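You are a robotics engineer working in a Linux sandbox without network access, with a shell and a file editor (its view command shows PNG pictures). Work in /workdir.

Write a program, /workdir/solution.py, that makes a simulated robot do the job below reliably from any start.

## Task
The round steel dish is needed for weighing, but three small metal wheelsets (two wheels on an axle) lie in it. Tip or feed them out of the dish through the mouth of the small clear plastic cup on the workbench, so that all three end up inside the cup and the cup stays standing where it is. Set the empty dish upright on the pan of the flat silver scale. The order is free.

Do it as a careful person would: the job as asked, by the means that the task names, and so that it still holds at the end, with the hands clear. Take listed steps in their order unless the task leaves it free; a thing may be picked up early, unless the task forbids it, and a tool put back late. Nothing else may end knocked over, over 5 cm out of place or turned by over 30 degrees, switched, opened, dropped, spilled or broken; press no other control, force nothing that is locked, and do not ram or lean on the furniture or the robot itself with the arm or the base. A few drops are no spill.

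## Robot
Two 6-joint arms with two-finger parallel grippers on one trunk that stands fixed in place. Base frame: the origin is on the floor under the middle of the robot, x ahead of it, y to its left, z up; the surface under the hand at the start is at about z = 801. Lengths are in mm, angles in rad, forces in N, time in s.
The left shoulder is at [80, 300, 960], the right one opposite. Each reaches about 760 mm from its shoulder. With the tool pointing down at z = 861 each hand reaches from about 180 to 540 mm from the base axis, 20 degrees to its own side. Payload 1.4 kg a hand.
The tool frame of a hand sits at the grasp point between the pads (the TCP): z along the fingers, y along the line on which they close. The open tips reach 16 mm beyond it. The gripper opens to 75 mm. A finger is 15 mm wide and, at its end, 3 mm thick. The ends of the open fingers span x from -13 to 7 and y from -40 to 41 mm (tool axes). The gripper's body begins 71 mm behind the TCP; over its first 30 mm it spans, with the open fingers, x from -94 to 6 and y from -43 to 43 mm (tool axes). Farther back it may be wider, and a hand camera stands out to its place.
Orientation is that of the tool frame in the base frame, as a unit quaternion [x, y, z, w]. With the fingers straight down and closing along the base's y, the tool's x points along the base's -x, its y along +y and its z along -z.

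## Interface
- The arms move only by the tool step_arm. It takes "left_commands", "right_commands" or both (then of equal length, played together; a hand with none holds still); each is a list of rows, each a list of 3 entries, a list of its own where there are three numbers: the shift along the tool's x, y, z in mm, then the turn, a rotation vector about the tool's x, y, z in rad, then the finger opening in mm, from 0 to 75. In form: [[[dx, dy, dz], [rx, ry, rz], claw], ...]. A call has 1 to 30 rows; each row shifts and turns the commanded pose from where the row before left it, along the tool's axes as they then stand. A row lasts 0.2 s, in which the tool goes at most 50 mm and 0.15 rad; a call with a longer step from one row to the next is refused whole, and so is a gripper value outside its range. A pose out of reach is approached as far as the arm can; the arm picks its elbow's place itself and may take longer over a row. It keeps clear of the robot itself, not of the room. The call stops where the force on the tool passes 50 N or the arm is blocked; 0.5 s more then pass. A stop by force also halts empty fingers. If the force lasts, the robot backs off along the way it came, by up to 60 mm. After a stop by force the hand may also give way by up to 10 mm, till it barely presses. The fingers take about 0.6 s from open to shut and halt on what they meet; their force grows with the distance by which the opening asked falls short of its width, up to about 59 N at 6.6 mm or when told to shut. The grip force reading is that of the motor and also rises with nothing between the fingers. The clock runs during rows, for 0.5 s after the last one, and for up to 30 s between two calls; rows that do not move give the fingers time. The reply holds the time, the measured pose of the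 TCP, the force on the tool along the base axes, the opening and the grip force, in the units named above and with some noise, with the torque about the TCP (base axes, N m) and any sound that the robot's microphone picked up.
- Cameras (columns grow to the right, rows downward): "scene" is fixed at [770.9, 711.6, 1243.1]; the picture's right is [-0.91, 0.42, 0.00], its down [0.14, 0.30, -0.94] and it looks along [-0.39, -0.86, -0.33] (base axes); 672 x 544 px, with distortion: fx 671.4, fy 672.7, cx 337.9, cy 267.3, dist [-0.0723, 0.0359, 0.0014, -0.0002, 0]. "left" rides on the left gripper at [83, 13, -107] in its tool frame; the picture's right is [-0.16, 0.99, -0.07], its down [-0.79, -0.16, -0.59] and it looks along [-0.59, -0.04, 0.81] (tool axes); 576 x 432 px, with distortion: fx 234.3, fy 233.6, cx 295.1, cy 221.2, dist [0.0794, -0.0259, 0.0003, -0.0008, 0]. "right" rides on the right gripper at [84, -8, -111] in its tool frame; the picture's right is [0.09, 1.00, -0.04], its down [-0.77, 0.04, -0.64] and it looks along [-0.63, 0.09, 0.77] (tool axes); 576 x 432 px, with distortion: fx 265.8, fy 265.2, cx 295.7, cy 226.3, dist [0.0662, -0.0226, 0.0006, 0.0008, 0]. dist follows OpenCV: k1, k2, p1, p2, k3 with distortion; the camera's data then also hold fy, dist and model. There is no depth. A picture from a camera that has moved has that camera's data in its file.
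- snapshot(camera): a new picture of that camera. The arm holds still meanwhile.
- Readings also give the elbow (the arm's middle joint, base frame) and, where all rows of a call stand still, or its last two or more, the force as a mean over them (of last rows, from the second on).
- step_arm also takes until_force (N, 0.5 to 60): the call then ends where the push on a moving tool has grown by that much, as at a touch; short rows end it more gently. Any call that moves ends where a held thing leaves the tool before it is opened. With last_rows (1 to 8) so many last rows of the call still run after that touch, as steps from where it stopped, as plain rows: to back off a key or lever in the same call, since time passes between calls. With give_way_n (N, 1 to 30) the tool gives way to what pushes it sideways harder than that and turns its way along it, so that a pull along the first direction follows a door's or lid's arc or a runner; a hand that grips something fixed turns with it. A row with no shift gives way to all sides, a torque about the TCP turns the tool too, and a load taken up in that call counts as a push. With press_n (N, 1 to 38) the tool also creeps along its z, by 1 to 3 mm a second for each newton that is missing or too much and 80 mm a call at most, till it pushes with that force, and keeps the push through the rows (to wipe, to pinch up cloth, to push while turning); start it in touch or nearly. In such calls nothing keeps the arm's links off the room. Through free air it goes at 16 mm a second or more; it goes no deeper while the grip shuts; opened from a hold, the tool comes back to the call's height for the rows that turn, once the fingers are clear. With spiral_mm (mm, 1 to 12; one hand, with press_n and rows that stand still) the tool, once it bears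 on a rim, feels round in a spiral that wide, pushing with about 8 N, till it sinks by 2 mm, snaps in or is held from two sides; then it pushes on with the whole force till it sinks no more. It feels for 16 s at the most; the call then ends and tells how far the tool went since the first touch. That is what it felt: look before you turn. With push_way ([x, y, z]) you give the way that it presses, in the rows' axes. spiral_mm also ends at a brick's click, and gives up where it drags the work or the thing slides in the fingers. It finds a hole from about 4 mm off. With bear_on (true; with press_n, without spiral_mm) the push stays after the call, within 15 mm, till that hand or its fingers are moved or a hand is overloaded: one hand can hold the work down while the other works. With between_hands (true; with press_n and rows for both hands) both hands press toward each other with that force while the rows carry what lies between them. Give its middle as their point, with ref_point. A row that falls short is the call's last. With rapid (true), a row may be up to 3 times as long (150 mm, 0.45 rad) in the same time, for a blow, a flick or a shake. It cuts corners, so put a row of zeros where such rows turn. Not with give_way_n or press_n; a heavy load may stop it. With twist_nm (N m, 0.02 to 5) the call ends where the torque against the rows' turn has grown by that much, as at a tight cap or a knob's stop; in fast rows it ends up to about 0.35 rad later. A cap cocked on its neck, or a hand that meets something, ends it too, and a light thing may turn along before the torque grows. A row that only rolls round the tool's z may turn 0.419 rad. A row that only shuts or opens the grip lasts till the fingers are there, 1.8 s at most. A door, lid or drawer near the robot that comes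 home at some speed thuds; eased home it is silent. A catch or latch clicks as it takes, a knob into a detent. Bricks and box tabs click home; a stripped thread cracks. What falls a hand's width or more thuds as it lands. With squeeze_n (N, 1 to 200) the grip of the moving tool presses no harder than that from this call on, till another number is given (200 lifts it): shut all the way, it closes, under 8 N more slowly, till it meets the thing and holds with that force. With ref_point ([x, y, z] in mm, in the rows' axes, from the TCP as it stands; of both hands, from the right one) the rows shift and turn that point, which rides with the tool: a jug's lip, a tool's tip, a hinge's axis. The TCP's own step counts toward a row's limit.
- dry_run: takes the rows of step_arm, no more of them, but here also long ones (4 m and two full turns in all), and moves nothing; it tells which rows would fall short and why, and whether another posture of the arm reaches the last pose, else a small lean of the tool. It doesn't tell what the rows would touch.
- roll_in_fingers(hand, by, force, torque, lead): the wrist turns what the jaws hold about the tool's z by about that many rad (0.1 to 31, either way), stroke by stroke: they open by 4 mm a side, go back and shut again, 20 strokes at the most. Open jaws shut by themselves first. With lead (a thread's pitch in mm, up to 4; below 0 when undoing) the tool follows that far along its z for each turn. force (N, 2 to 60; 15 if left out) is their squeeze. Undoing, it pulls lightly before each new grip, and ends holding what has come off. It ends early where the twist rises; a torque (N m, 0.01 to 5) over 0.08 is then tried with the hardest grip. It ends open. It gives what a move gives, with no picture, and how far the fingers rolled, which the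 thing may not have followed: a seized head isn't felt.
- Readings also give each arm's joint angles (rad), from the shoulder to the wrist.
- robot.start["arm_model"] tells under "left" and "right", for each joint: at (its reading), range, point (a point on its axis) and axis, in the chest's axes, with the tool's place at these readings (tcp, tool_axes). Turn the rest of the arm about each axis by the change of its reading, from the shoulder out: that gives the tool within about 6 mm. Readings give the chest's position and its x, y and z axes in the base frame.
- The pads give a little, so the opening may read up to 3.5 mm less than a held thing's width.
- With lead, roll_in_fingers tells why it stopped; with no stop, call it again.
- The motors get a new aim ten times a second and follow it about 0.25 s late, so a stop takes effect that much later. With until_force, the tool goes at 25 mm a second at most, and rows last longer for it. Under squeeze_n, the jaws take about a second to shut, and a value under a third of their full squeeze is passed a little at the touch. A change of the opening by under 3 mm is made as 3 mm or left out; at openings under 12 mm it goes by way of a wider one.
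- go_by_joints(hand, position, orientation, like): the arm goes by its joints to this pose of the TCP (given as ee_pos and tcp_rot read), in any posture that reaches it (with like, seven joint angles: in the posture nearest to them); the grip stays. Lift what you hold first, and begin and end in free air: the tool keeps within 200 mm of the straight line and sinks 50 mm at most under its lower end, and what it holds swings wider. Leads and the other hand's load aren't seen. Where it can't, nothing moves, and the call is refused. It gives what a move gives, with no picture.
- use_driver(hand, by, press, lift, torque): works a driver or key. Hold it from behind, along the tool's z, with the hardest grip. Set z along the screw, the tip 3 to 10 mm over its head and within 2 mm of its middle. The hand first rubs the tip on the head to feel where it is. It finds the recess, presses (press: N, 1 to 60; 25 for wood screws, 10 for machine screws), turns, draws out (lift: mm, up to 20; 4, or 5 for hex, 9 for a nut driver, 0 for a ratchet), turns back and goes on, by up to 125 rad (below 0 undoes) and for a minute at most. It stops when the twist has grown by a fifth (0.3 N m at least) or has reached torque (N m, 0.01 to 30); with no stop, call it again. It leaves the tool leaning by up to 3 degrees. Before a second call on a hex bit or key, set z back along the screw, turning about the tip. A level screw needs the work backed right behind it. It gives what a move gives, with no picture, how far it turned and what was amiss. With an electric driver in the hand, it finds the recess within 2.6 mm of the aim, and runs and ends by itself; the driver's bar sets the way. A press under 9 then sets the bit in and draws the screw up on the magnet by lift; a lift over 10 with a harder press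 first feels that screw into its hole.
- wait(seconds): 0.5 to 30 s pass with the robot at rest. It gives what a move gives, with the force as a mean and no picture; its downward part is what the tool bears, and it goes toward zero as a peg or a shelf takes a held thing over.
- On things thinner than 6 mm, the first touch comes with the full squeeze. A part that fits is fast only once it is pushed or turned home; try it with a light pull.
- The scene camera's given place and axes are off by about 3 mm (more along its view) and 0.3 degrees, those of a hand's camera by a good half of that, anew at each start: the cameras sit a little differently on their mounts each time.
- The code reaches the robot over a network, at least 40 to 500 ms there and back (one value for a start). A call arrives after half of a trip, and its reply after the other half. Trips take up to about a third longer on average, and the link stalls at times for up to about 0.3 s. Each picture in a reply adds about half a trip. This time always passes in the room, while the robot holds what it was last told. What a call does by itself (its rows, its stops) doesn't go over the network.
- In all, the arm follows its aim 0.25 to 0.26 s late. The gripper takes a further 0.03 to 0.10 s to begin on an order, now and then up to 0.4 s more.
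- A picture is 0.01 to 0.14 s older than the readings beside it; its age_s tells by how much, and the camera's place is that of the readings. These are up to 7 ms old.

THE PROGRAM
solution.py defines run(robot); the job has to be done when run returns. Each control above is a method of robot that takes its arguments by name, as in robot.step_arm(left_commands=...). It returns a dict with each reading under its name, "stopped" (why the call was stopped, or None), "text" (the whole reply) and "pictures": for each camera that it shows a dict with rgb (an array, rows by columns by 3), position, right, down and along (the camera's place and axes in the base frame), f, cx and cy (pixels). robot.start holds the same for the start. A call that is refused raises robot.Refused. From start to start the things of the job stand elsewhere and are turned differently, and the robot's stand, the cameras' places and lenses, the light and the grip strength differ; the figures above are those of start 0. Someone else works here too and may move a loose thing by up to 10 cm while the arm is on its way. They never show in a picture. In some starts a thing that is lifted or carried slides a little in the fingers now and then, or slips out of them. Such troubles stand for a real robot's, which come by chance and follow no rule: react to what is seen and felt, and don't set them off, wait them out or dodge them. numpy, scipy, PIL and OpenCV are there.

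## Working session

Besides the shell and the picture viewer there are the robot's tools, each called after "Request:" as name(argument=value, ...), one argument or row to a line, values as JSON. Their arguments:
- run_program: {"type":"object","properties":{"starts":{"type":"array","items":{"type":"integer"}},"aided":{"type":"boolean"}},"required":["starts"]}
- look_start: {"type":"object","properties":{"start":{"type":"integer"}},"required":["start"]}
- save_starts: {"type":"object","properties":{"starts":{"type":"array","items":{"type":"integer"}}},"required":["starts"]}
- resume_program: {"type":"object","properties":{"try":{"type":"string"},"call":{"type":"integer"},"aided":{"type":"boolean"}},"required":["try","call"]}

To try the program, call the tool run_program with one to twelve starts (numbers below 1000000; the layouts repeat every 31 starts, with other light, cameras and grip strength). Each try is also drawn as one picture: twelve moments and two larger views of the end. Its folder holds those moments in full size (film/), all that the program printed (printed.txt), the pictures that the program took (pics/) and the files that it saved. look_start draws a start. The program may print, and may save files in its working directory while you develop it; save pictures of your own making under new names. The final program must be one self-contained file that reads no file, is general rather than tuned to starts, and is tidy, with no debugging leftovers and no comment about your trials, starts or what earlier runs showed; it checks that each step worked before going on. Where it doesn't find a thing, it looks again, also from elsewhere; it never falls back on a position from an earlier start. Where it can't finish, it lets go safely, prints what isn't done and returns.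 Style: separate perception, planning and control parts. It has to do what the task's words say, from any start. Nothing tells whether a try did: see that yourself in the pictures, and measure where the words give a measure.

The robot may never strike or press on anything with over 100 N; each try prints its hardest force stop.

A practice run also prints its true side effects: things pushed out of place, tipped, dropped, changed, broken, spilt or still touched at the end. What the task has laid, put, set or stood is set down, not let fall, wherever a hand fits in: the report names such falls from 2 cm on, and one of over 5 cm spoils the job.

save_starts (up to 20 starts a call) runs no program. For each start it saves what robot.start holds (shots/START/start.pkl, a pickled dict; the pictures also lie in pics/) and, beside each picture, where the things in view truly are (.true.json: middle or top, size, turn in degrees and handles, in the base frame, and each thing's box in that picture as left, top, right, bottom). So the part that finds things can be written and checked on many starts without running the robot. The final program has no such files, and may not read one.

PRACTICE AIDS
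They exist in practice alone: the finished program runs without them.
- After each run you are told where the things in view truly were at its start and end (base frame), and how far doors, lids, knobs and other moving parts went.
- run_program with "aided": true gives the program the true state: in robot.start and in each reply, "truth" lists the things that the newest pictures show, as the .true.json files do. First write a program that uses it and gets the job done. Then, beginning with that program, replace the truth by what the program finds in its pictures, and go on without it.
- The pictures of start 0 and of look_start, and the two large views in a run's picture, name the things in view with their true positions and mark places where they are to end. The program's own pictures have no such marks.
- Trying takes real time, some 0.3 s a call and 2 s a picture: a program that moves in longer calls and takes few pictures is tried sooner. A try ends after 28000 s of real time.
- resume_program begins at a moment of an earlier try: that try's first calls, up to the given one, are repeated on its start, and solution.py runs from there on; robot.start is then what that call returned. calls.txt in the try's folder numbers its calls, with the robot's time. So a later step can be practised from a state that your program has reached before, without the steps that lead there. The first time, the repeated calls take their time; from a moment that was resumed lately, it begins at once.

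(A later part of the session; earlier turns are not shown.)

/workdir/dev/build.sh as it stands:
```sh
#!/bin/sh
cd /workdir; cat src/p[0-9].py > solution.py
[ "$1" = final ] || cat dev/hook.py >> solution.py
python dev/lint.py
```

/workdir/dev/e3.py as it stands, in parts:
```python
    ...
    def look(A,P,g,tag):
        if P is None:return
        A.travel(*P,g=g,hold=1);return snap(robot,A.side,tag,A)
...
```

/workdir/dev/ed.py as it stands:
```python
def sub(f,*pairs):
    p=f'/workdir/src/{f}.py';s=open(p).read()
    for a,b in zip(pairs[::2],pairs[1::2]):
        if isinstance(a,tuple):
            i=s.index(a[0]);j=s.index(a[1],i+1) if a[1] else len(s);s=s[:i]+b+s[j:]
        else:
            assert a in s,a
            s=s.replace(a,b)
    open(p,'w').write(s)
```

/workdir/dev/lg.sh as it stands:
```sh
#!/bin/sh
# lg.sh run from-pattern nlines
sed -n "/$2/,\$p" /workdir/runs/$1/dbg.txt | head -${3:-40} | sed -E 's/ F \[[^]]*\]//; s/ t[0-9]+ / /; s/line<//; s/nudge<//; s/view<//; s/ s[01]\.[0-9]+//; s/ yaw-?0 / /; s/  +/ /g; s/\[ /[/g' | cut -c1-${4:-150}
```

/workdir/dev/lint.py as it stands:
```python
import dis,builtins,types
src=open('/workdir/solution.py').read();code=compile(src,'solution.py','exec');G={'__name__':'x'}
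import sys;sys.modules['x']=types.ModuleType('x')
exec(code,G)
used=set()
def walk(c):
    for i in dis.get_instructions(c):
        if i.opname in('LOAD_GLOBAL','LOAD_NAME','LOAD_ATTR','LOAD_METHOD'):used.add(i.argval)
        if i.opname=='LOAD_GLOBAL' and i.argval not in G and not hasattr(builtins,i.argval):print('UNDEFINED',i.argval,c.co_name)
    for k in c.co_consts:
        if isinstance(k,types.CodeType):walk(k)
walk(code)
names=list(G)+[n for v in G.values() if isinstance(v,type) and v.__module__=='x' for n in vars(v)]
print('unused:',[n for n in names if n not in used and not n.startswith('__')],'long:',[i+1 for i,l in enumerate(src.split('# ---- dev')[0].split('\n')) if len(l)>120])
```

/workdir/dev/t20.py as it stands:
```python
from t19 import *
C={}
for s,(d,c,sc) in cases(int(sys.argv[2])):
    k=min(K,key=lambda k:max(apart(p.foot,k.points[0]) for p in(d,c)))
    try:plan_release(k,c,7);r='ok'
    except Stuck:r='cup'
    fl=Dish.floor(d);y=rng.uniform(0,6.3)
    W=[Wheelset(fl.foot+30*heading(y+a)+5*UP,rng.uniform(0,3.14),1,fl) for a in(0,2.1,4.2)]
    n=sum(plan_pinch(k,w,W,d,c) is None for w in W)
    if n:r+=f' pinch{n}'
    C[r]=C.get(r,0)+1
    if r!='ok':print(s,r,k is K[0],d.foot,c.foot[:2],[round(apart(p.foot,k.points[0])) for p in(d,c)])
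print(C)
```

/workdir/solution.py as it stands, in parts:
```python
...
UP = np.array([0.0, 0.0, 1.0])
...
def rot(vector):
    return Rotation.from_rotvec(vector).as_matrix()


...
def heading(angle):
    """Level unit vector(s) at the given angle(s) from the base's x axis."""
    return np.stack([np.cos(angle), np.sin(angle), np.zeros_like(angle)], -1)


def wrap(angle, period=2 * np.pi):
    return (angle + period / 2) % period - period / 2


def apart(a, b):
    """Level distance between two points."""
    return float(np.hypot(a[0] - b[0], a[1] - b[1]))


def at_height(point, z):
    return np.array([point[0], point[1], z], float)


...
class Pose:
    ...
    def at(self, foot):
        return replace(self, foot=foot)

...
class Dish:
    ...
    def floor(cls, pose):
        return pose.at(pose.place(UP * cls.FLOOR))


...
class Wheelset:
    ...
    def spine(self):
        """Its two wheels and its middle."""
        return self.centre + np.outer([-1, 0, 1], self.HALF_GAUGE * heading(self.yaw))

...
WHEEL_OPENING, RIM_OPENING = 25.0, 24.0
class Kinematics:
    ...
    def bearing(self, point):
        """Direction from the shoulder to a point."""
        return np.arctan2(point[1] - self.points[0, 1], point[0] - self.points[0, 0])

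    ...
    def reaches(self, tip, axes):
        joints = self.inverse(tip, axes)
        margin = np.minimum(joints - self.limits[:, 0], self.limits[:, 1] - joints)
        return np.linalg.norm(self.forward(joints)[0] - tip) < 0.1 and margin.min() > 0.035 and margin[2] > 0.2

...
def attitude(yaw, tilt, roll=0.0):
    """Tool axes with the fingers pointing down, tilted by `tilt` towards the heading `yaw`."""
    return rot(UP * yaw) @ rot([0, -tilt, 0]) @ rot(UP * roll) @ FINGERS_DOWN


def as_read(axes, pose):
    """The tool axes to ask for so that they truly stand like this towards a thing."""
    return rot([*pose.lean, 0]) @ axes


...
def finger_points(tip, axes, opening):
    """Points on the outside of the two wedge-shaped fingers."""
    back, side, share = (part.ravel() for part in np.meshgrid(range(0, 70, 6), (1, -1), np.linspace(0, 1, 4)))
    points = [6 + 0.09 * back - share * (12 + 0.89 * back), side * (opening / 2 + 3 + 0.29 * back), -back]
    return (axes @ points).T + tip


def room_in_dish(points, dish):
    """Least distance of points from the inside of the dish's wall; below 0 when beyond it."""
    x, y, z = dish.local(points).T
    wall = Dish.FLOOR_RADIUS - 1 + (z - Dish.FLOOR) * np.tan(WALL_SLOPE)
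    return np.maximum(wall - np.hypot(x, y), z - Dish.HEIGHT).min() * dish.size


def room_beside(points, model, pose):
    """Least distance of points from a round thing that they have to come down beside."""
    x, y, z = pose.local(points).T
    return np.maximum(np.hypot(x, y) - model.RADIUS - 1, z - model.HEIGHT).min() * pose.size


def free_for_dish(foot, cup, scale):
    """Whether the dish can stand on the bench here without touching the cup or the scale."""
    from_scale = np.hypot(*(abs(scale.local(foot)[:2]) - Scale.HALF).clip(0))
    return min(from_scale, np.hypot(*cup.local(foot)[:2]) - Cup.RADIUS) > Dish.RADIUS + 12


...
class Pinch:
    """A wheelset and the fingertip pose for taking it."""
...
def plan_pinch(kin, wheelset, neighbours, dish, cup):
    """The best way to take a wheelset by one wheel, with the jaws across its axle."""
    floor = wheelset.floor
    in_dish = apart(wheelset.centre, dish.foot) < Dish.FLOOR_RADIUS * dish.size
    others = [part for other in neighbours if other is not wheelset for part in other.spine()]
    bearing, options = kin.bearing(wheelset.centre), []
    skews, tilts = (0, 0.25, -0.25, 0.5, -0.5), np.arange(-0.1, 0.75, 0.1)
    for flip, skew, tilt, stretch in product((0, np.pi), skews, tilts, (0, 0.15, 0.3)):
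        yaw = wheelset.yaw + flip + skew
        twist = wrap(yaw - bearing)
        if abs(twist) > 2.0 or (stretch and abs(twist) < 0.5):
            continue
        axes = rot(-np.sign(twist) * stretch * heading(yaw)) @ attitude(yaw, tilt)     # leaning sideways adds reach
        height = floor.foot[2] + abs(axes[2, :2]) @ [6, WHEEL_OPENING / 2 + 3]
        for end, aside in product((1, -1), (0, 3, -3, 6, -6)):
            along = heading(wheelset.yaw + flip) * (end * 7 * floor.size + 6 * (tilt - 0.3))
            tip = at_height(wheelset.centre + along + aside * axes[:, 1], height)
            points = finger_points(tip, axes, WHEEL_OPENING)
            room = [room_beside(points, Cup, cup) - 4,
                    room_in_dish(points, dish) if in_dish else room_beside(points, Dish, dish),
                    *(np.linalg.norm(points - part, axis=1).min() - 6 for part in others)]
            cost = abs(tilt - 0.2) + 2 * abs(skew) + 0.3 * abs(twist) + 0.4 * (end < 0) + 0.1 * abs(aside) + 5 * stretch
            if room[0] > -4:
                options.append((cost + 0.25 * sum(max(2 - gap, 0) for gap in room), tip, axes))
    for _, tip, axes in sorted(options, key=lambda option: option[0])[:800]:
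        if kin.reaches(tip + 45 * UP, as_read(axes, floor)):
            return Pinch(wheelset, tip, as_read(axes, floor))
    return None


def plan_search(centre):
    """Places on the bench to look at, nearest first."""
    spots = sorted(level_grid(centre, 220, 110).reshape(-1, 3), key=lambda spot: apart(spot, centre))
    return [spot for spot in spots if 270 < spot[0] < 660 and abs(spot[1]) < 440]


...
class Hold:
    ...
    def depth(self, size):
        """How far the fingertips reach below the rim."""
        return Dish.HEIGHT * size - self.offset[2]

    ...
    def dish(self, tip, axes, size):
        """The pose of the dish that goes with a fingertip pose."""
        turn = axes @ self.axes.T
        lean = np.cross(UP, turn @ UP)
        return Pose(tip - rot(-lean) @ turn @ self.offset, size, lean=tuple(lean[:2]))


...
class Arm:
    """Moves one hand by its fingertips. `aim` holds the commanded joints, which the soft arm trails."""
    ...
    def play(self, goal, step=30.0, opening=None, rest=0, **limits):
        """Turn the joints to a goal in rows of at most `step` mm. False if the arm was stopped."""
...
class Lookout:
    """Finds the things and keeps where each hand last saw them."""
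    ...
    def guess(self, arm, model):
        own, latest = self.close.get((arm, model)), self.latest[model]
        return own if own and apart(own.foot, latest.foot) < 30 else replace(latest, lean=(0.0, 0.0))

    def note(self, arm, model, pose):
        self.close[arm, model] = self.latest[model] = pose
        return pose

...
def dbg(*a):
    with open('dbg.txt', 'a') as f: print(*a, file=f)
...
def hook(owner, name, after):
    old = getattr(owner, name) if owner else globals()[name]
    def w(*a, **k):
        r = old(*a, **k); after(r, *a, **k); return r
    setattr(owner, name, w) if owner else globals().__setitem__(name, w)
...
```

```bash
cd /workdir/dev; cat > /tmp/e.py <<'E'
from ed import sub
sub('p3','(0, 0.15, 0.3)):\n        yaw','(0, 0.15, 0.3, 0.45)):\n        yaw')
sub('p5','''    LEAST_DEPTH = 10.0      # a dish that has slid out to less than this is set down and taken anew
''','',
'''        arm.loaded = True
        for stage''','''        arm.loaded, deepest = True, 0.0
        for stage''',
'''            if hold.depth(dish.size) < self.LEAST_DEPTH and free_for_dish(dish.foot, cup, look.guess(arm, Scale)):
                break
''','''            deepest = max(deepest, hold.depth(dish.size))
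            if hold.depth(dish.size) < deepest / 2 and free_for_dish(dish.foot, cup, look.guess(arm, Scale)):
                break       # it is sliding out: set it down here and take it anew
''')
E
PYTHONPATH=. python /tmp/e.py; ./build.sh; python t20.py 1 200 & python t20.py 2 200; wait
cd ..; python - <<'E'
s=open('solution.py').read()
s=s.replace('(0, 0.15, 0.3, 0.45)):','(STR[0],)):').replace(' or (stretch and abs(twist) < 0.5)','').replace('-np.sign(twist) * stretch','stretch')
s+='''
STR=[0.3,-0.45,-0.3,0.15]
hook(Feeder,'release',lambda r,*a:(dbg('DROPSTR',STR.pop(0))))
'''
open('solution.py','w').write(s)
E
```

```text
unused: ['sys'] long: []
{'ok': 200}
15 ok pinch2 True [646.7 157.4 840.7] [442.5  16.6] [604, 476]
13 ok pinch1 True [601.9 161.4 836.3] [462.6 -18.9] [559, 514]
{'ok': 198, 'ok pinch2': 1, 'ok pinch1': 1}
```

Request:
run_program(
  starts=[100,104],
  aided=true,
)

```text
start 100: the program ran to its end; ended at 272 s after 145 calls; force stops 0; side effects: none; picture: runs/018_start100/film.png
truly, at the start (base frame, mm): spare wheelset middle [445.0, 175.0, 769.0], turned -103.0 degrees; mixing cup middle [441.0, -24.0, 774.0], turned 150.0 degrees; spare wheelset middle [433.0, 124.0, 769.0], turned -103.0 degrees; spare wheelset middle [402.0, 158.0, 769.0], turned -103.0 degrees; steel parts dish middle [425.0, 153.0, 770.0], turned -103.0 degrees; kitchen scale pan top [422.0, -205.0, 767.0], turned -85.0 degrees; kitchen scale tare button middle [328.0, -266.0, 768.0], slid to -0.0 (shut 0.0, open 2.0); kitchen scale middle [405.0, -207.0, 759.0], turned -85.0 degrees; steel probe middle [613.0, 391.0, 753.0], turned -57.0 degrees
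truly, at the end (base frame, mm): spare wheelset middle [447.0, -20.0, 759.0], turned -127.0 degrees; mixing cup middle [442.0, -26.0, 774.0], turned 150.0 degrees; spare wheelset middle [439.0, -23.0, 759.0], turned -125.0 degrees; spare wheelset middle [437.0, -32.0, 759.0], turned 49.0 degrees; steel parts dish middle [430.0, -206.0, 787.0], turned -142.0 degrees; kitchen scale pan top [422.0, -205.0, 767.0], turned -85.0 degrees; kitchen scale tare button middle [328.0, -266.0, 768.0], slid to -0.0 (shut 0.0, open 2.0); kitchen scale middle [405.0, -207.0, 759.0], turned -85.0 degrees
truly, parts that move: kitchen scale tare button slides from 0 (shut) to 2 (open) mm: -0 at the start, -0 to -0 on the way, -0 at the end; rear truck turns from 0 (shut) to 4 (open) degrees: 0 at the start, 0 to 0 on the way, 0 at the end; motor flywheel turns from 0 (shut) to 360 (open) degrees: 0 at the start, 0 to 0 on the way, 0 at the end; rear coupler turns from 0 (shut) to 18 (open) degrees: 0 at the start, 0 to 0 on the way, 0 at the end; top pedestal drawer slides from 0 (shut) to 433 (open) mm: 0 at the start, 0 to 0 on the way, 0 at the end; rear truck trailing wheelset turns from 0 (shut) to 360 (open) degrees: 0 at the start, 0 to 0 on the way, 0 at the end; rear truck leading wheelset turns from 0 (shut) to 360 (open) degrees: 0 at the start, 0 to 0 on the way, 0 at the end; front truck turns from 0 (shut) to 4 (open) degrees: -0 at the start, -0 to -0 on the way, -0 at the end

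start 104: the program ran to its end; ended at 294 s after 196 calls; force stops 0; side effects: none; picture: runs/018_start104/film.png
truly, at the start (base frame, mm): spare wheelset middle [493.0, 264.0, 835.0], turned -93.0 degrees; mixing cup middle [480.0, 105.0, 841.0], turned 63.0 degrees; spare wheelset middle [490.0, 206.0, 835.0], turned -93.0 degrees; spare wheelset middle [450.0, 237.0, 835.0], turned -93.0 degrees; steel parts dish middle [476.0, 235.0, 836.0], turned -93.0 degrees; kitchen scale pan top [510.0, -171.0, 833.0], turned -89.0 degrees; kitchen scale tare button middle [404.0, -231.0, 834.0], slid to -0.0 (shut 0.0, open 2.0); kitchen scale middle [492.0, -172.0, 824.0], turned -89.0 degrees; steel probe middle [605.0, 524.0, 817.0], turned -105.0 degrees; rear truck middle [746.0, 507.0, 842.0], turned to 0.0 degrees (shut 0.0, open 4.0); roller stand middle [739.0, 525.0, 824.0], turned -70.0 degrees; soldering iron cord middle [776.0, -140.0, 819.0]; sound decoder middle [721.0, 573.0, 876.0], turned -70.0 degrees; motor flywheel middle [720.0, 575.0, 860.0], turned to 0.0 degrees (shut 0.0, open 360.0); locomotive chassis middle [722.0, 570.0, 856.0], turned -70.0 degrees; wire harness middle [707.0, 616.0, 893.0], turned to -0.0 degrees (shut -100.0, open 0.0)
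truly, at the end (base frame, mm): spare wheelset middle [480.0, 100.0, 824.0], turned -151.0 degrees; mixing cup middle [480.0, 106.0, 841.0], turned 63.0 degrees; spare wheelset middle [484.0, 111.0, 826.0], turned 11.0 degrees; steel parts dish middle [513.0, -171.0, 855.0], turned -134.0 degrees; kitchen scale pan top [510.0, -171.0, 833.0], turned -89.0 degrees; kitchen scale tare button middle [404.0, -231.0, 834.0], slid to -0.0 (shut 0.0, open 2.0); kitchen scale middle [492.0, -172.0, 824.0], turned -89.0 degrees; steel probe middle [605.0, 524.0, 817.0], turned -105.0 degrees
truly, parts that move: kitchen scale tare button slides from 0 (shut) to 2 (open) mm: -0 at the start, -0 to -0 on the way, -0 at the end; rear truck turns from 0 (shut) to 4 (open) degrees: 0 at the start, 0 to 0 on the way, 0 at the end; motor flywheel turns from 0 (shut) to 360 (open) degrees: 0 at the start, 0 to 0 on the way, 0 at the end; wire harness turns from -100 (shut) to 0 (open) degrees: -0 at the start, -0 to -0 on the way, -0 at the end; rear coupler turns from 0 (shut) to 18 (open) degrees: 0 at the start, 0 to 0 on the way, 0 at the end; top pedestal drawer slides from 0 (shut) to 473 (open) mm: 0 at the start, 0 to 0 on the way, 0 at the end; rear truck trailing wheelset turns from 0 (shut) to 360 (open) degrees: 0 at the start, 0 to 0 on the way, 0 at the end; rear truck leading wheelset turns from 0 (shut) to 360 (open) degrees: 0 at the start, 0 to 0 on the way, 0 at the end
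```

```bash
cd /workdir; python dev/sum.py 018; grep '^PIC' runs/018_start104/dbg.txt | tail -2;  dev/lg.sh 018_start100 'plan_carry \[' 50 175 | sed -E 's/w\[[^]]*\](\^[0-9]+)? //g' | grep -v 'find cup' | tail -32
```

```text
100 : (z1 -4,1) g9.4 DROPSTR 0.3 (z1 -0,-2) (z-0 -3,-1) g8.6 DROPSTR -0.45 (z-0 -5,-4) g9.4 DROPSTR -0.3 carry {'dish': 0.84, 'cup': 0.68, 'scale': 0.61} 
104 : (z3 -8,2) g9.9 DROPSTR 0.3 (z2 -2,-3) STOP stopped in row 7 (left hand): the held thing left the tool; the c@c52 g25.1 (z3 ) g10.1 DROPSTR -0.45 (z3 -4,-1) g9.7 DROPSTR -0.3 nocarry carry carry carry carry {'dish': 0.81, 'cup': 0.55, 'scale': 0.57} 
PIC 52 right c184 view<carry<move_dish w[480,100,824]^18 cup[480,106,841] w[481,114,824]^4 w[484,111,826]^129 dish[515,-170,878]^2 scale[492,-172,824]
PIC 53 right c195 view<look_at<inspect w[480,100,824]^18 cup[480,106,841] w[481,114,824]^4 w[484,111,826]^129 dish[513,-171,855] scale[492,-172,824]
 r c108 turn_joints<nudge [390.6 95.4 770.7] err [-0.7 -1. 3.7] tilt22 gap 24.1 
 r c109 turn_joints<trim [389.6 93.3 769.9] err [1. 2. 4.8] tilt21 gap 24.1 
 r c110 grasp<move_dish [389.2 92.1 769.6] err [0.7 0.8 4.4] tilt21 gap 4.3 
PIC 28 right c111 carry<move_dish cup[442,-26,774] dish[426,151,771]^2 scale[405,-207,759]
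held [428.9 139.9 746.1] lean[1. 1.2] sc0.95 off [-62.1 -0.4 23.5]
 r c112 turn_joints<nudge [385.3 87.8 774.9] err [-5.3 -5.5 -5.4] tilt17 gap 4.3 
PIC 29 right c113 carry<move_dish cup[442,-26,774] dish[423,145,772]^2 scale[405,-207,759]
held [425.3 135.5 751.7] lean[-2.4 2.9] sc0.95 off [-62.2 -0. 23.2]
 r c114 turn_joints<nudge [383.9 85.6 778.8] err [-14.2 -16.7 -26.9] tilt16 gap 4.3 
PIC 30 right c115 carry<move_dish cup[442,-26,774] dish[421,142,773]^4 scale[405,-207,759]
held [424. 132.7 755.1] lean[-3.6 3. ] sc0.95 off [-61.9 0.3 23.7]
 r c116 turn_joints<nudge [391.2 95.1 792.6] err [-15.3 -18.1 -29.5] tilt19 gap 4.3 
PIC 31 right c117 carry<move_dish cup[442,-26,774] dish[428,152,790]^1 scale[405,-207,759]
held [432.4 145.2 769.4] lean[-1.8 2.3] sc0.96 off [-64.9 -0.6 23.2]
 r c118 turn_joints<nudge [387.4 90.1 804.7] err [-11.3 -11.9 -24.1] tilt19 gap 4.3 
PIC 32 right c119 carry<move_dish cup[442,-26,774] dish[424,147,802]^1 scale[405,-207,759]
held [428.6 139.6 781.2] lean[-2. 2.1] sc0.97 off [-64.5 -0.3 23.5]
 r c120 turn_joints<nudge [344. 34.3 812.4] err [-11.4 -16.2 -20.8] tilt19 gap 4.3 
PIC 33 right c121 carry<move_dish cup[442,-26,774] dish[381,91,812]^2 scale[405,-207,759]
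held [384.5 83.9 789.4] lean[-1.6 0.9] sc0.96 off [-64. -1.1 23.1]
 r c122 turn_joints<nudge [297.3 -18.5 811.5] err [-13.3 -15.4 -17. ] tilt20 gap 4.3 
PIC 34 right c123 carry<move_dish cup[442,-26,774] dish[335,39,812]^2 scale[405,-207,759]
held [337.6 28.9 788.3] lean[-1.1 0.3] sc0.95 off [-62.2 0.2 23.2]
 r c124 turn_joints<nudge [281.7 -78.8 813. ] err [-12.2 -10.6 -12.4] tilt19 gap 4.3 
PIC 35 right c125 carry<move_dish cup[442,-26,774] dish[323,-24,814]^1 scale[405,-207,759]
held [326.1 -34.9 790. ] lean[-1.2 1. ] sc0.94 off [-62.4 0.3 23. ]
 r c126 turn_joints<nudge [291. -129.8 809.4] err [-14.5 -6.6 -12.1] tilt19 gap 4.3 
PIC 36 right c127 carry<move_dish cup[442,-26,774] dish[340,-83,810]^1 scale[405,-207,759]
held [342.3 -92.9 785.1] lean[-0.6 1.4] sc0.92 off [-63.2 0.6 24.4]
 r c128 turn_joints<nudge [322.1 -177.3 810.5] err [-18. -5.8 -10.6] tilt18 gap 4.3 
PIC 37 right c129 carry<move_dish cup[442,-26,774] dish[378,-141,810]^2 scale[405,-207,759]
held [380.3 -150.4 785.4] lean[-0.8 2.5] sc0.91 off [-64.1 0.2 25.1]
```

```bash
cd /workdir; dev/lg.sh 018_start104 'l c50 ' 8 200;  dev/lg.sh 018_start104 'plan_carry \[' 150 175 | sed -E 's/w\[[^]]*\](\^[0-9]+)? //g; s/scale\[.*//; s/turn_joints<//' | grep -v 'find cup' | head -100
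```

```text
 l c50 turn_joints<nudge [453. 237.5 836.5] err [3.6 1.7 15.2] tilt29 gap 24.2 
PIC 12 left c51 take w[475,107,824]^11 cup[481,105,841] w[490,206,835] w[450,237,835] dish[476,235,836] scale[492,-172,824]
wheelsets [449.8 236.7] y170 44; [452.8 227.5] y175 3;
between dz 2.0 [-1.8 -2.8 -2.1] [0.8 -3.1] 44
 l c52 take [455.9 236. 837.3] err [0. 0. 0.] tilt30 gap 0.0 STOP stopped in row 7 (left hand): the held thing left the tool; the commanded pose is now the measured one[]
 l c53 let_go<take [455.9 236. 837.1] err [0. 0. -0.1] tilt30 gap 0.0 
 l c54 let_go<take [455.4 234.1 838.2] err [-0.5 -1.8 1. ] tilt31 gap 24.9 
 l c55 shift<let_go [447.7 248.1 868. ] err [-3.8 -2.7 -6.9] tilt30 gap 25.1 
plan_carry [-69.4 0. 25.8]
plan_carry [-69.4 0. 25.8]
plan_carry [-69.4 0. 25.8]
 l c122 travel<grasp [396.5 242.4 898.2] err [-0.7 -1.4 -0.5] tilt23 gap 23.9 
PIC 30 left c123 grasp<move_dish cup[480,106,841] dish[476,235,836] 
find dish [477. 233.3 813.5] lean[0.1 -2.9] sc0.94
 l c124 nudge [393. 242.1 868.3] err [0.4 -0.1 3.8] tilt25 gap 23.9 
PIC 31 left c125 grasp<move_dish cup[480,106,841] dish[476,235,836] 
find dish [476.8 230.7 814.2] lean[0.4 -2.6] sc0.93
 l c126 nudge [403.7 240.5 850. ] err [1.1 -0.5 3.5] tilt25 gap 23.9 
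 l c127 nudge [405.8 242. 837.3] err [0.3 -1.9 3. ] tilt24 gap 23.9 
 l c128 trim [407.8 242.9 837. ] err [-0.3 -1. 1.7] tilt25 gap 23.9 
 l c129 grasp<move_dish [409.1 243.1 837.5] err [1. -0.8 2.2] tilt25 gap 4.3 
PIC 32 left c130 carry<move_dish cup[480,106,841] dish[475,237,838]^3 
held [476.5 234.2 814.3] lean[-0.5 -4.6] sc0.85 off [-68. -1.7 23.1]
 l c131 nudge [399.6 243.7 842.8] err [-10.1 2.9 -7.1] tilt20 gap 4.3 
PIC 33 left c132 carry<move_dish cup[480,106,841] dish[465,237,838]^3 
held [467.3 233.1 819.2] lean[-0.7 0.4] sc0.86 off [-68.5 -0.5 23.6]
 l c133 nudge [402.5 241.1 853.7] err [-18.5 2.6 -18.2] tilt20 gap 4.3 
PIC 34 left c134 carry<move_dish cup[480,106,841] dish[467,234,848]^3 
held [469.7 231.1 830.4] lean[-2.2 0. ] sc0.85 off [-67.9 -1.3 23.2]
 l c135 nudge [348.6 229.5 858.2] err [-15.6 4.7 -13.3] tilt22 gap 4.3 
PIC 35 left c136 carry<move_dish cup[480,106,841] dish[413,220,855]^2 
held [415.1 214.5 835.1] lean[-2.2 -1.6] sc0.86 off [-68.1 -0.9 23.1]
 l c137 nudge [347.8 229.1 844.1] err [-15.1 4.2 -8.2] tilt22 gap 4.3 
 l c138 nudge [348.5 228.9 841.5] err [-14.4 4. -8.3] tilt22 gap 4.3 
 l c139 nudge [348.8 229. 840.4] err [-14.1 4.1 -6.9] tilt22 gap 4.3 
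 l c140 nudge [348.5 229.1 839.9] err [-14.4 4.2 -4.9] tilt22 gap 4.3 
 l c141 nudge [348.6 229.2 839.3] err [-14.3 4.3 -3. ] tilt22 gap 4.3 
 l c142 let_go<set_down [347.7 229.6 839.2] err [-0.9 0.4 -0.1] tilt22 gap 4.3 
 l c143 let_go<set_down [348.4 230. 839.2] err [-0.2 0.8 -0. ] tilt21 gap 24.4 
 l c144 shift<let_go [335.9 228.7 875.3] err [-1.8 1.2 -3.9] tilt21 gap 24.4 
 l c145 shift<rise [337.8 228.1 957.9] err [0.1 0.5 -4.4] tilt21 gap 24.4 
 l c146 travel<park [260.4 409.5 980.4] err [-1.4 -0.9 0.4] tilt0 gap 24.4 
 r c147 travel<look_at [440.1 -182.6 971.8] err [-1.5 0.9 1.6] tilt7 gap 75.0 
PIC 36 right c148 look_at<inspect cup[480,106,841] dish[413,219,836] 
find scale [494.9 -166.2 810.3] yaw3 lean[-1. -0.8] sc0.89
 r c149 travel<look_at [470.6 103.3 912.8] err [-1.6 0.2 3.4] tilt32 gap 75.0 
PIC 37 right c150 look_at<inspect cup[480,106,841] dish[413,219,836] 
 r c151 travel<look_at [393.9 185.6 908.9] err [-2.6 -1. 3.5] tilt34 gap 75.0 
PIC 38 right c152 look_at<inspect cup[480,106,841] dish[413,219,836] 
find dish [411.1 224.2 819.6] lean[1.9 -1.2] sc0.88
plan_carry [-69.4 0. 25.8]
 r c153 travel<grasp [371.6 154.6 902.1] err [1.9 0.2 -5.6] tilt24 gap 23.9 
PIC 39 right c154 grasp<move_dish cup[480,106,841] dish[413,219,836] 
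find dish [407.7 227.6 819.2] lean[2. -1.2] sc0.92
 r c155 nudge [366.4 155.8 877.1] err [0.6 -1.4 -4.2] tilt24 gap 23.9 
PIC 40 right c156 grasp<move_dish cup[480,106,841] dish[413,219,836] 
find dish [408.3 227.7 821. ] lean[1.8 -0.6] sc0.93
 r c157 nudge [369.4 167. 858.7] err [-1.6 -3.5 2. ] tilt25 gap 23.9 
 r c158 nudge [372.3 172.3 848.4] err [0.2 -2. 3.2] tilt25 gap 23.9 
 r c159 trim [367.4 168. 846.2] err [-0.3 -0.2 4.1] tilt23 gap 23.9 
 r c160 trim [370. 170.5 847.5] err [-1.8 0.9 4.1] tilt24 gap 23.9 
 r c161 grasp<move_dish [370.1 169.8 847.2] err [-1.7 0.3 3.7] tilt24 gap 4.3 
PIC 41 right c162 carry<move_dish cup[480,106,841] dish[410,221,838]^3 
held [404.9 227.9 820.9] lean[2.3 -3.8] sc0.97 off [-67.6 -2.6 26.3]
 r c163 nudge [371.4 168.8 853.3] err [-2.7 0.4 -4.4] tilt19 gap 4.3 
PIC 42 right c164 carry<move_dish cup[480,106,841] dish[409,220,839]^3 
held [406.3 226.6 827.5] lean[-1.6 -0.5] sc0.97 off [-67.4 -2.6 25.8]
 r c165 nudge [366.3 159.5 862.1] err [-10.6 -11.5 -21.6] tilt17 gap 4.3 
PIC 43 right c166 carry<move_dish cup[480,106,841] dish[403,211,844]^6 
held [402.3 219.6 836.1] lean[-4. 1.4] sc0.94 off [-70. -3. 26.]
 r c167 nudge [370.1 165. 862.1] err [-12. -12.9 -31.7] tilt19 gap 4.3 
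PIC 44 right c168 carry<move_dish cup[480,106,841] dish[407,216,845]^4 
held [405. 223. 836.1] lean[-2. -0.3] sc0.96 off [-67.8 -2.8 26. ]
 r c169 nudge [373. 168.6 874.5] err [-11.5 -12.7 -26.5] tilt20 gap 4.3 
PIC 45 right c170 carry<move_dish cup[480,106,841] dish[410,220,859]^3 
held [408.9 229.3 848.6] lean[-1.5 -0.1] sc0.95 off [-70.4 -3.4 25.9]
 r c171 nudge [334.6 110.4 890.1] err [-9.9 -13.1 -24.4] tilt21 gap 4.3 
PIC 46 right c172 carry<move_dish cup[480,106,841] dish[373,162,877]^1 
held [370. 169. 863.9] lean[-0. -1.4] sc0.94 off [-68.4 -2.8 26.2]
 r c173 nudge [317.8 46.3 882.1] err [-11.2 -11.7 -19.8] tilt21 gap 4.3 
PIC 47 right c174 carry<move_dish cup[480,106,841] dish[356,96,870]^2 
held [355.5 102.7 855.6] lean[-0.5 -1.1] sc0.93 off [-67.7 -3. 26.5]
 r c175 nudge [337.3 -11.1 882.4] err [-11.8 -9.4 -17. ] tilt21 gap 4.3 
PIC 48 right c176 carry<move_dish cup[480,106,841] dish[383,34,872]^2 
held [382.7 40.6 855.2] lean[-0.7 -1. ] sc0.90 off [-68.7 -2.7 27.2]
 r c177 nudge [368. -63. 881.7] err [-12.7 -7.9 -16.2] tilt21 gap 4.3 
PIC 49 right c178 carry<move_dish cup[480,106,841] dish[420,-24,872]^2 
held [420.9 -17.6 854. ] lean[-0.2 -0.4] sc0.89 off [-69.6 -3.1 27.7]
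 r c179 nudge [398.2 -113.6 881.3] err [-14.4 -6.1 -16.9] tilt20 gap 4.3 
PIC 50 right c180 carry<move_dish cup[480,106,841] dish[455,-82,872]^2 
held [457.6 -76.6 852.9] lean[-0.8 -0.5] sc0.91 off [-69.9 -3.2 28.3]
find scale None
 r c181 nudge [428.8 -163.5 882. ] err [-17. -4. -13.5] tilt20 gap 4.3 
PIC 51 right c182 carry<move_dish cup[480,106,841] dish[490,-140,873]^2 
held [491.9 -136.4 854. ] lean[-2.1 -0.5] sc0.91 off [-68.6 -3. 28. ]
find scale [497.1 -166.6 814.7] yaw2 lean[-1.1 -0.4] sc0.57
 r c183 nudge [451.7 -187.9 886.1] err [-16.5 -2.2 -14.3] tilt21 gap 4.3 
PIC 52 right c184 carry<move_dish cup[480,106,841] dish[515,-170,878]^2 
held [517. -165.9 858. ] lean[-1.4 -0.7] sc0.93 off [-68.9 -2.7 28. ]
find scale [494.6 -167.9 814. ] yaw1 lean[1.2 -1.7] sc0.72
 r c185 nudge [447.4 -190.9 870.7] err [-16.6 -3.3 -20.9] tilt22 gap 4.3 
 r c186 nudge [447.4 -190.3 870. ] err [-15.1 -2.2 -10.4] tilt23 gap 4.3 
 r c187 nudge [447.3 -190.6 861.3] err [-13.4 -2. -7.9] tilt22 gap 4.3 
 r c188 nudge [448.3 -190.4 861.3] err [-12.4 -1.8 -5.4] tilt23 gap 4.3 
 r c189 nudge [449. -190. 860.5] err [-11.7 -1.3 -3.7] tilt23 gap 4.3 
 r c190 let_go<set_down [448.1 -189.7 860.8] err [-0.9 0.3 0.3] tilt22 gap 4.3 
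 r c191 let_go<set_down [448.1 -189.7 860.7] err [-0.9 0.3 0.2] tilt22 gap 24.4 
 r c192 shift<let_go [438.6 -198.1 892.8] err [-2.4 0.1 -7.5] tilt21 gap 24.4 
```

```bash
cd /workdir/dev; cat > /tmp/e.py <<'E'
from ed import sub
sub('p3',('def plan_pinch(','def plan_search('),'''def pinch_options(wheelset, bearing):
    """Tool axes with the jaws about across the axle, each with the costs and places of the fingertips."""
    skews, tilts = (0, 0.25, -0.25, 0.5, -0.5), np.arange(-0.1, 0.75, 0.1)
    for flip, skew, tilt, stretch in product((0, np.pi), skews, tilts, (0, 0.15, 0.3, 0.45)):
        yaw = wheelset.yaw + flip + skew
        twist = wrap(yaw - bearing)
        if abs(twist) > 2.0 or (stretch and abs(twist) < 0.5):
            continue
        axes = rot(-np.sign(twist) * stretch * heading(yaw)) @ attitude(yaw, tilt)     # leaning sideways adds reach
        height = wheelset.floor.foot[2] + abs(axes[2, :2]) @ [6, WHEEL_OPENING / 2 + 3]
        cost, places = abs(tilt - 0.2) + 2 * abs(skew) + 0.3 * abs(twist) + 5 * stretch, []
        for end, aside in product((1, -1), (0, 3, -3, 6, -6)):
            along = heading(wheelset.yaw + flip) * (end * 7 * wheelset.floor.size + 6 * (tilt - 0.3))
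            tip = at_height(wheelset.centre + along + aside * axes[:, 1], height)
            places.append((cost + 0.4 * (end < 0) + 0.1 * abs(aside), tip))
        yield axes, places


def plan_pinch(kin, wheelset, neighbours, dish, cup):
    """The best way to take a wheelset by one wheel, clear of the dish's wall, the cup and the others."""
    in_dish = apart(wheelset.centre, dish.foot) < Dish.FLOOR_RADIUS * dish.size
    others = [part for other in neighbours if other is not wheelset for part in other.spine()]

    def crowding(tip, axes):
        points = finger_points(tip, axes, WHEEL_OPENING)
        room = [room_beside(points, Cup, cup) - 4,
                room_in_dish(points, dish) if in_dish else room_beside(points, Dish, dish),
                *(np.linalg.norm(points - part, axis=1).min() - 6 for part in others)]
        return 0.25 * sum(max(2 - gap, 0) for gap in room) if room[0] > -4 else np.inf

    options = [min(((cost + crowding(tip, axes), tip, axes) for cost, tip in places), key=itemgetter(0))
               for axes, places in pinch_options(wheelset, kin.bearing(wheelset.centre))]
    for cost, tip, axes in sorted(options, key=itemgetter(0)):
        if cost < np.inf and kin.reaches(tip + 45 * UP, as_read(axes, wheelset.floor)):
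            return Pinch(wheelset, tip, as_read(axes, wheelset.floor))
    return None


''','min(routes, key=lambda option: option[0])','min(routes, key=itemgetter(0))')
sub('p0','from itertools import chain, product\n','from itertools import chain, product\nfrom operator import itemgetter\n')
sub('p4','''            if failed:
''','''            if failed:
                self.sag = self.sag * self.holding
''')
E
PYTHONPATH=. python /tmp/e.py; ./build.sh; python t20.py 1 200 & python t20.py 2 200; wait
cat > ddrop.py <<'E'
_nudge = Arm.nudge
WHEN = [330, 150, 90, 45]
def nudge(self, tip, axes, step=10.0):
    r = _nudge(self, tip, axes, step)
    if step == 14 and WHEN and apart(self.tip + 65 * heading(self.kin.bearing(self.tip)), PAN[0]) < WHEN[0]:
        dbg('DROPPED', WHEN.pop(0))
        self.play(self.aim, opening=22, rest=2); self.play(self.aim, opening=0, rest=4)
    return r
Arm.nudge = nudge
PAN = [None]
hook(Scale, 'pan', lambda r, *a: PAN.__setitem__(0, r.foot))
E
cat ddrop.py >> ../solution.py
```

```text
unused: ['sys'] long: []
{'ok': 200}
{'ok': 200}
```

Request:
run_program(
  starts=[124,130,136],
  aided=true,
)

```text
start 124: the program ran to its end; ended at 294 s after 189 calls; force stops 0; side effects: none; picture: runs/019_start124/film.png
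truly, at the start (base frame, mm): spare wheelset middle [487.0, 180.0, 821.0], turned -81.0 degrees; mixing cup middle [431.0, -22.0, 827.0], turned -16.0 degrees; spare wheelset middle [496.0, 123.0, 821.0], turned -81.0 degrees; spare wheelset middle [451.0, 145.0, 821.0], turned -81.0 degrees; steel parts dish middle [476.0, 149.0, 823.0], turned -81.0 degrees; kitchen scale pan top [489.0, -273.0, 820.0], turned -102.0 degrees; kitchen scale tare button middle [372.0, -306.0, 821.0], slid to -0.0 (shut 0.0, open 2.0); kitchen scale middle [471.0, -269.0, 810.0], turned -102.0 degrees; steel probe middle [654.0, 413.0, 804.0], turned -82.0 degrees; soldering iron cord middle [707.0, -239.0, 805.0]; sound decoder middle [742.0, 458.0, 863.0], turned -75.0 degrees; motor flywheel middle [741.0, 460.0, 847.0], turned to 0.0 degrees (shut 0.0, open 360.0); roller stand middle [763.0, 378.0, 811.0], turned -75.0 degrees; locomotive chassis middle [742.0, 455.0, 842.0], turned -75.0 degrees; wire harness middle [732.0, 502.0, 879.0], turned to -0.0 degrees (shut -100.0, open 0.0); harness socket middle [731.0, 508.0, 893.0], turned to -25.0 degrees (shut -25.0, open 90.0)
truly, at the end (base frame, mm): spare wheelset middle [439.0, -27.0, 811.0], turned -36.0 degrees; mixing cup middle [433.0, -22.0, 827.0], turned -16.0 degrees; spare wheelset middle [429.0, -19.0, 811.0], turned -135.0 degrees; spare wheelset middle [439.0, -21.0, 812.0], turned -152.0 degrees; steel parts dish middle [480.0, -280.0, 841.0], turned -127.0 degrees; kitchen scale pan top [489.0, -273.0, 820.0], turned -102.0 degrees; kitchen scale tare button middle [372.0, -306.0, 821.0], slid to -0.0 (shut 0.0, open 2.0); kitchen scale middle [471.0, -269.0, 810.0], turned -102.0 degrees; steel probe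 middle [654.0, 413.0, 804.0], turned -82.0 degrees
truly, parts that move: kitchen scale tare button slides from 0 (shut) to 2 (open) mm: -0 at the start, -0 to -0 on the way, -0 at the end; motor flywheel turns from 0 (shut) to 360 (open) degrees: 0 at the start, 0 to 0 on the way, 0 at the end; wire harness turns from -100 (shut) to 0 (open) degrees: -0 at the start, -0 to -0 on the way, -0 at the end; harness socket turns from -25 (shut) to 90 (open) degrees: -25 at the start, -25 to -25 on the way, -25 at the end; rear coupler turns from 0 (shut) to 18 (open) degrees: -0 at the start, -0 to -0 on the way, -0 at the end; rear truck turns from 0 (shut) to 4 (open) degrees: 0 at the start, 0 to 0 on the way, 0 at the end; top pedestal drawer slides from 0 (shut) to 469 (open) mm: 0 at the start, 0 to 0 on the way, 0 at the end; rear truck trailing wheelset turns from 0 (shut) to 360 (open) degrees: 0 at the start, 0 to 0 on the way, 0 at the end

start 130: the program ran to its end; ended at 299 s after 198 calls; force stops 0; side effects: none; picture: runs/019_start130/film.png
truly, at the start (base frame, mm): spare wheelset middle [429.0, 205.0, 826.0], turned -103.0 degrees; mixing cup middle [437.0, 33.0, 832.0], turned -129.0 degrees; spare wheelset middle [416.0, 149.0, 826.0], turned -103.0 degrees; spare wheelset middle [382.0, 187.0, 826.0], turned -103.0 degrees; steel parts dish middle [407.0, 181.0, 827.0], turned -103.0 degrees; kitchen scale pan top [460.0, -231.0, 824.0], turned -84.0 degrees; kitchen scale tare button middle [360.0, -297.0, 825.0], slid to -0.0 (shut 0.0, open 2.0); kitchen scale middle [442.0, -233.0, 815.0], turned -84.0 degrees; steel probe middle [556.0, 435.0, 808.0], turned -81.0 degrees; soldering iron cord middle [691.0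, -213.0, 810.0]; rear truck middle [677.0, 440.0, 833.0], turned to 0.0 degrees (shut 0.0, open 4.0); roller stand middle [682.0, 427.0, 815.0], turned -71.0 degrees; sound decoder middle [655.0, 505.0, 867.0], turned -71.0 degrees; motor flywheel middle [654.0, 507.0, 851.0], turned to 0.0 degrees (shut 0.0, open 360.0); locomotive chassis middle [656.0, 502.0, 847.0], turned -71.0 degrees; wire harness middle [642.0, 548.0, 883.0], turned to -0.0 degrees (shut -100.0, open 0.0)
truly, at the end (base frame, mm): spare wheelset middle [439.0, 29.0, 815.0], turned -115.0 degrees; mixing cup middle [438.0, 32.0, 832.0], turned -128.0 degrees; spare wheelset middle [430.0, 27.0, 819.0], turned -161.0 degrees; spare wheelset middle [438.0, 38.0, 815.0], turned -126.0 degrees; steel parts dish middle [463.0, -228.0, 846.0], turned -162.0 degrees; kitchen scale pan top [460.0, -232.0, 824.0], turned -85.0 degrees; kitchen scale tare button middle [359.0, -298.0, 825.0], slid to -0.0 (shut 0.0, open 2.0); kitchen scale middle [442.0, -233.0, 815.0], turned -85.0 degrees; steel probe middle [556.0, 435.0, 808.0], turned -81.0 degrees; wire harness middle [642.0, 548.0, 883.0], turned to -0.0 degrees (shut -100.0, open 0.0); sound decoder middle [655.0, 505.0, 867.0], turned -71.0 degrees; motor flywheel middle [654.0, 507.0, 851.0], turned to 0.0 degrees (shut 0.0, open 360.0); locomotive chassis middle [656.0, 502.0, 847.0], turned -71.0 degrees; front truck middle [632.0, 570.0, 833.0], turned to -0.0 degrees (shut 0.0, open 4.0); rear truck middle [677.0, 440.0, 833.0], turned to 0.0 degrees (shut 0.0, open 4.0)
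truly, parts that move: kitchen scale tare button slides from 0 (shut) to 2 (open) mm: -0 at the start, -0 to -0 on the way, -0 at the end; rear truck turns from 0 (shut) to 4 (open) degrees: 0 at the start, 0 to 0 on the way, 0 at the end; motor flywheel turns from 0 (shut) to 360 (open) degrees: 0 at the start, 0 to 0 on the way, 0 at the end; wire harness turns from -100 (shut) to 0 (open) degrees: -0 at the start, -0 to -0 on the way, -0 at the end; harness socket turns from -25 (shut) to 90 (open) degrees: -25 at the start, -25 to -25 on the way, -25 at the end; front truck turns from 0 (shut) to 4 (open) degrees: -0 at the start, -0 to -0 on the way, -0 at the end; rear coupler turns from 0 (shut) to 18 (open) degrees: 0 at the start, 0 to 0 on the way, 0 at the end; rear truck trailing wheelset turns from 0 (shut) to 360 (open) degrees: 0 at the start, 0 to 0 on the way, 0 at the end

start 136: the program ran to its end; ended at 362 s after 192 calls; force stops 0; side effects: none; picture: runs/019_start136/film.png
truly, at the start (base frame, mm): spare wheelset middle [471.0, 128.0, 831.0], turned -83.0 degrees; mixing cup middle [317.0, -115.0, 837.0], turned 134.0 degrees; spare wheelset middle [478.0, 70.0, 831.0], turned -83.0 degrees; spare wheelset middle [433.0, 94.0, 831.0], turned -83.0 degrees; steel parts dish middle [459.0, 97.0, 833.0], turned -83.0 degrees; kitchen scale pan top [433.0, -338.0, 829.0], turned -94.0 degrees; kitchen scale middle [414.0, -336.0, 820.0], turned -94.0 degrees; kitchen scale tare button middle [320.0, -387.0, 831.0], slid to -0.0 (shut 0.0, open 2.0); soldering iron cord middle [671.0, -353.0, 815.0]; soldering iron middle [733.0, -240.0, 850.0], turned -7.0 degrees; steel probe middle [716.0, 289.0, 814.0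], turned -103.0 degrees; soldering iron stand middle [751.0, -242.0, 836.0], turned -97.0 degrees; sound decoder middle [781.0, 344.0, 873.0], turned -83.0 degrees; motor flywheel middle [781.0, 346.0, 857.0], turned to 0.0 degrees (shut 0.0, open 360.0); locomotive chassis middle [781.0, 341.0, 852.0], turned -83.0 degrees; front truck middle [773.0, 413.0, 839.0], turned to -0.0 degrees (shut 0.0, open 4.0)
truly, at the end (base frame, mm): spare wheelset middle [325.0, -112.0, 821.0], turned 18.0 degrees; mixing cup middle [317.0, -115.0, 837.0], turned 134.0 degrees; spare wheelset middle [311.0, -114.0, 822.0], turned -142.0 degrees; spare wheelset middle [313.0, -119.0, 821.0], turned -64.0 degrees; steel parts dish middle [440.0, -335.0, 851.0], turned -148.0 degrees; kitchen scale pan top [433.0, -338.0, 829.0], turned -94.0 degrees; kitchen scale tare button middle [320.0, -387.0, 831.0], slid to -0.0 (shut 0.0, open 2.0); kitchen scale middle [414.0, -336.0, 820.0], turned -94.0 degrees; soldering iron cord middle [671.0, -353.0, 815.0]
truly, parts that move: kitchen scale tare button slides from 0 (shut) to 2 (open) mm: -0 at the start, -0 to -0 on the way, -0 at the end; motor flywheel turns from 0 (shut) to 360 (open) degrees: 0 at the start, 0 to 0 on the way, 0 at the end; front truck turns from 0 (shut) to 4 (open) degrees: -0 at the start, -0 to -0 on the way, -0 at the end; top pedestal drawer slides from 0 (shut) to 474 (open) mm: 0 at the start, 0 to 0 on the way, 0 at the end; rear truck turns from 0 (shut) to 4 (open) degrees: 0 at the start, 0 to 0 on the way, 0 at the end; harness socket turns from -25 (shut) to 90 (open) degrees: -25 at the start, -25 to -25 on the way, -25 at the end; rear coupler turns from 0 (shut) to 18 (open) degrees: 0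 at the start, 0 to 0 on the way, 0 at the end; rear truck trailing wheelset turns from 0 (shut) to 360 (open) degrees: 0 at the start, 0 to 0 on the way, 0 at the end
```

```bash
cd /workdir/dev; python sum.py 019 | cut -c1-700; ./build.sh; cat > moved.py <<'E'
_inspect = Lookout.inspect
RNG = np.random.default_rng()
LEFT = [7]
def inspect(self, arm, model, roll=0.0):
    pose, view = _inspect(self, arm, model, roll)
    if LEFT[0] and RNG.random() < 0.4:
        for _ in range(50):
            d = RNG.uniform(20, 100) * heading(RNG.uniform(0, 6.3))
            R = {Dish: 80, Cup: 30, Scale: 110}
            if all(apart(pose.foot + d, p.foot) > R[m] + R[model] for m, p in self.latest.items() if m is not model) and pose.foot[0] + d[0] > 290 + R[model]:
                LEFT[0] -= 1
                view.origin = view.origin + d; view.pivot = view.pivot + d
                pose = self.note(arm, model, pose.at(pose.foot + d)); dbg('DROPMOVE', model.name, d[:2].round())
                break
    return pose, view
Lookout.inspect = inspect
E
cat moved.py >> ../solution.py
```

```text
124 : (z-1 -5,-2) g10.5 (z-0 -8,-1) g10.5 (z-1 -5,-1) g10.1 carry DROPPED 330 carry DROPPED 150 dish^15@44 dish^15@45 dish^15@46 carry dish^15@47 dish^15@48 dish^17@49 DROPPED 90 DROPPED 45 {'dish': 0.83, 'cup': 0.48, 'scale': 0.64} 
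130 : (z2 -8,-1) g10.1 (z7 -15,-5) (z-0 -4,-3) g10.1 (z2 -9,-1) g10.1 carry DROPPED 330 carry DROPPED 150 DROPPED 90 carry DROPPED 45 {'dish': 0.84, 'cup': 0.5, 'scale': 0.54} 
136 : survey (z1 -10,-3) g10.3 (z1 -7,-1) g10.3 (z1 -5,-1) g10.3 carry DROPPED 330 carry DROPPED 150 DROPPED 90 carry DROPPED 45 {'dish': 0.83, 'cup': 0.63, 'scale': 0.48} 
unused: ['sys'] long: []
```

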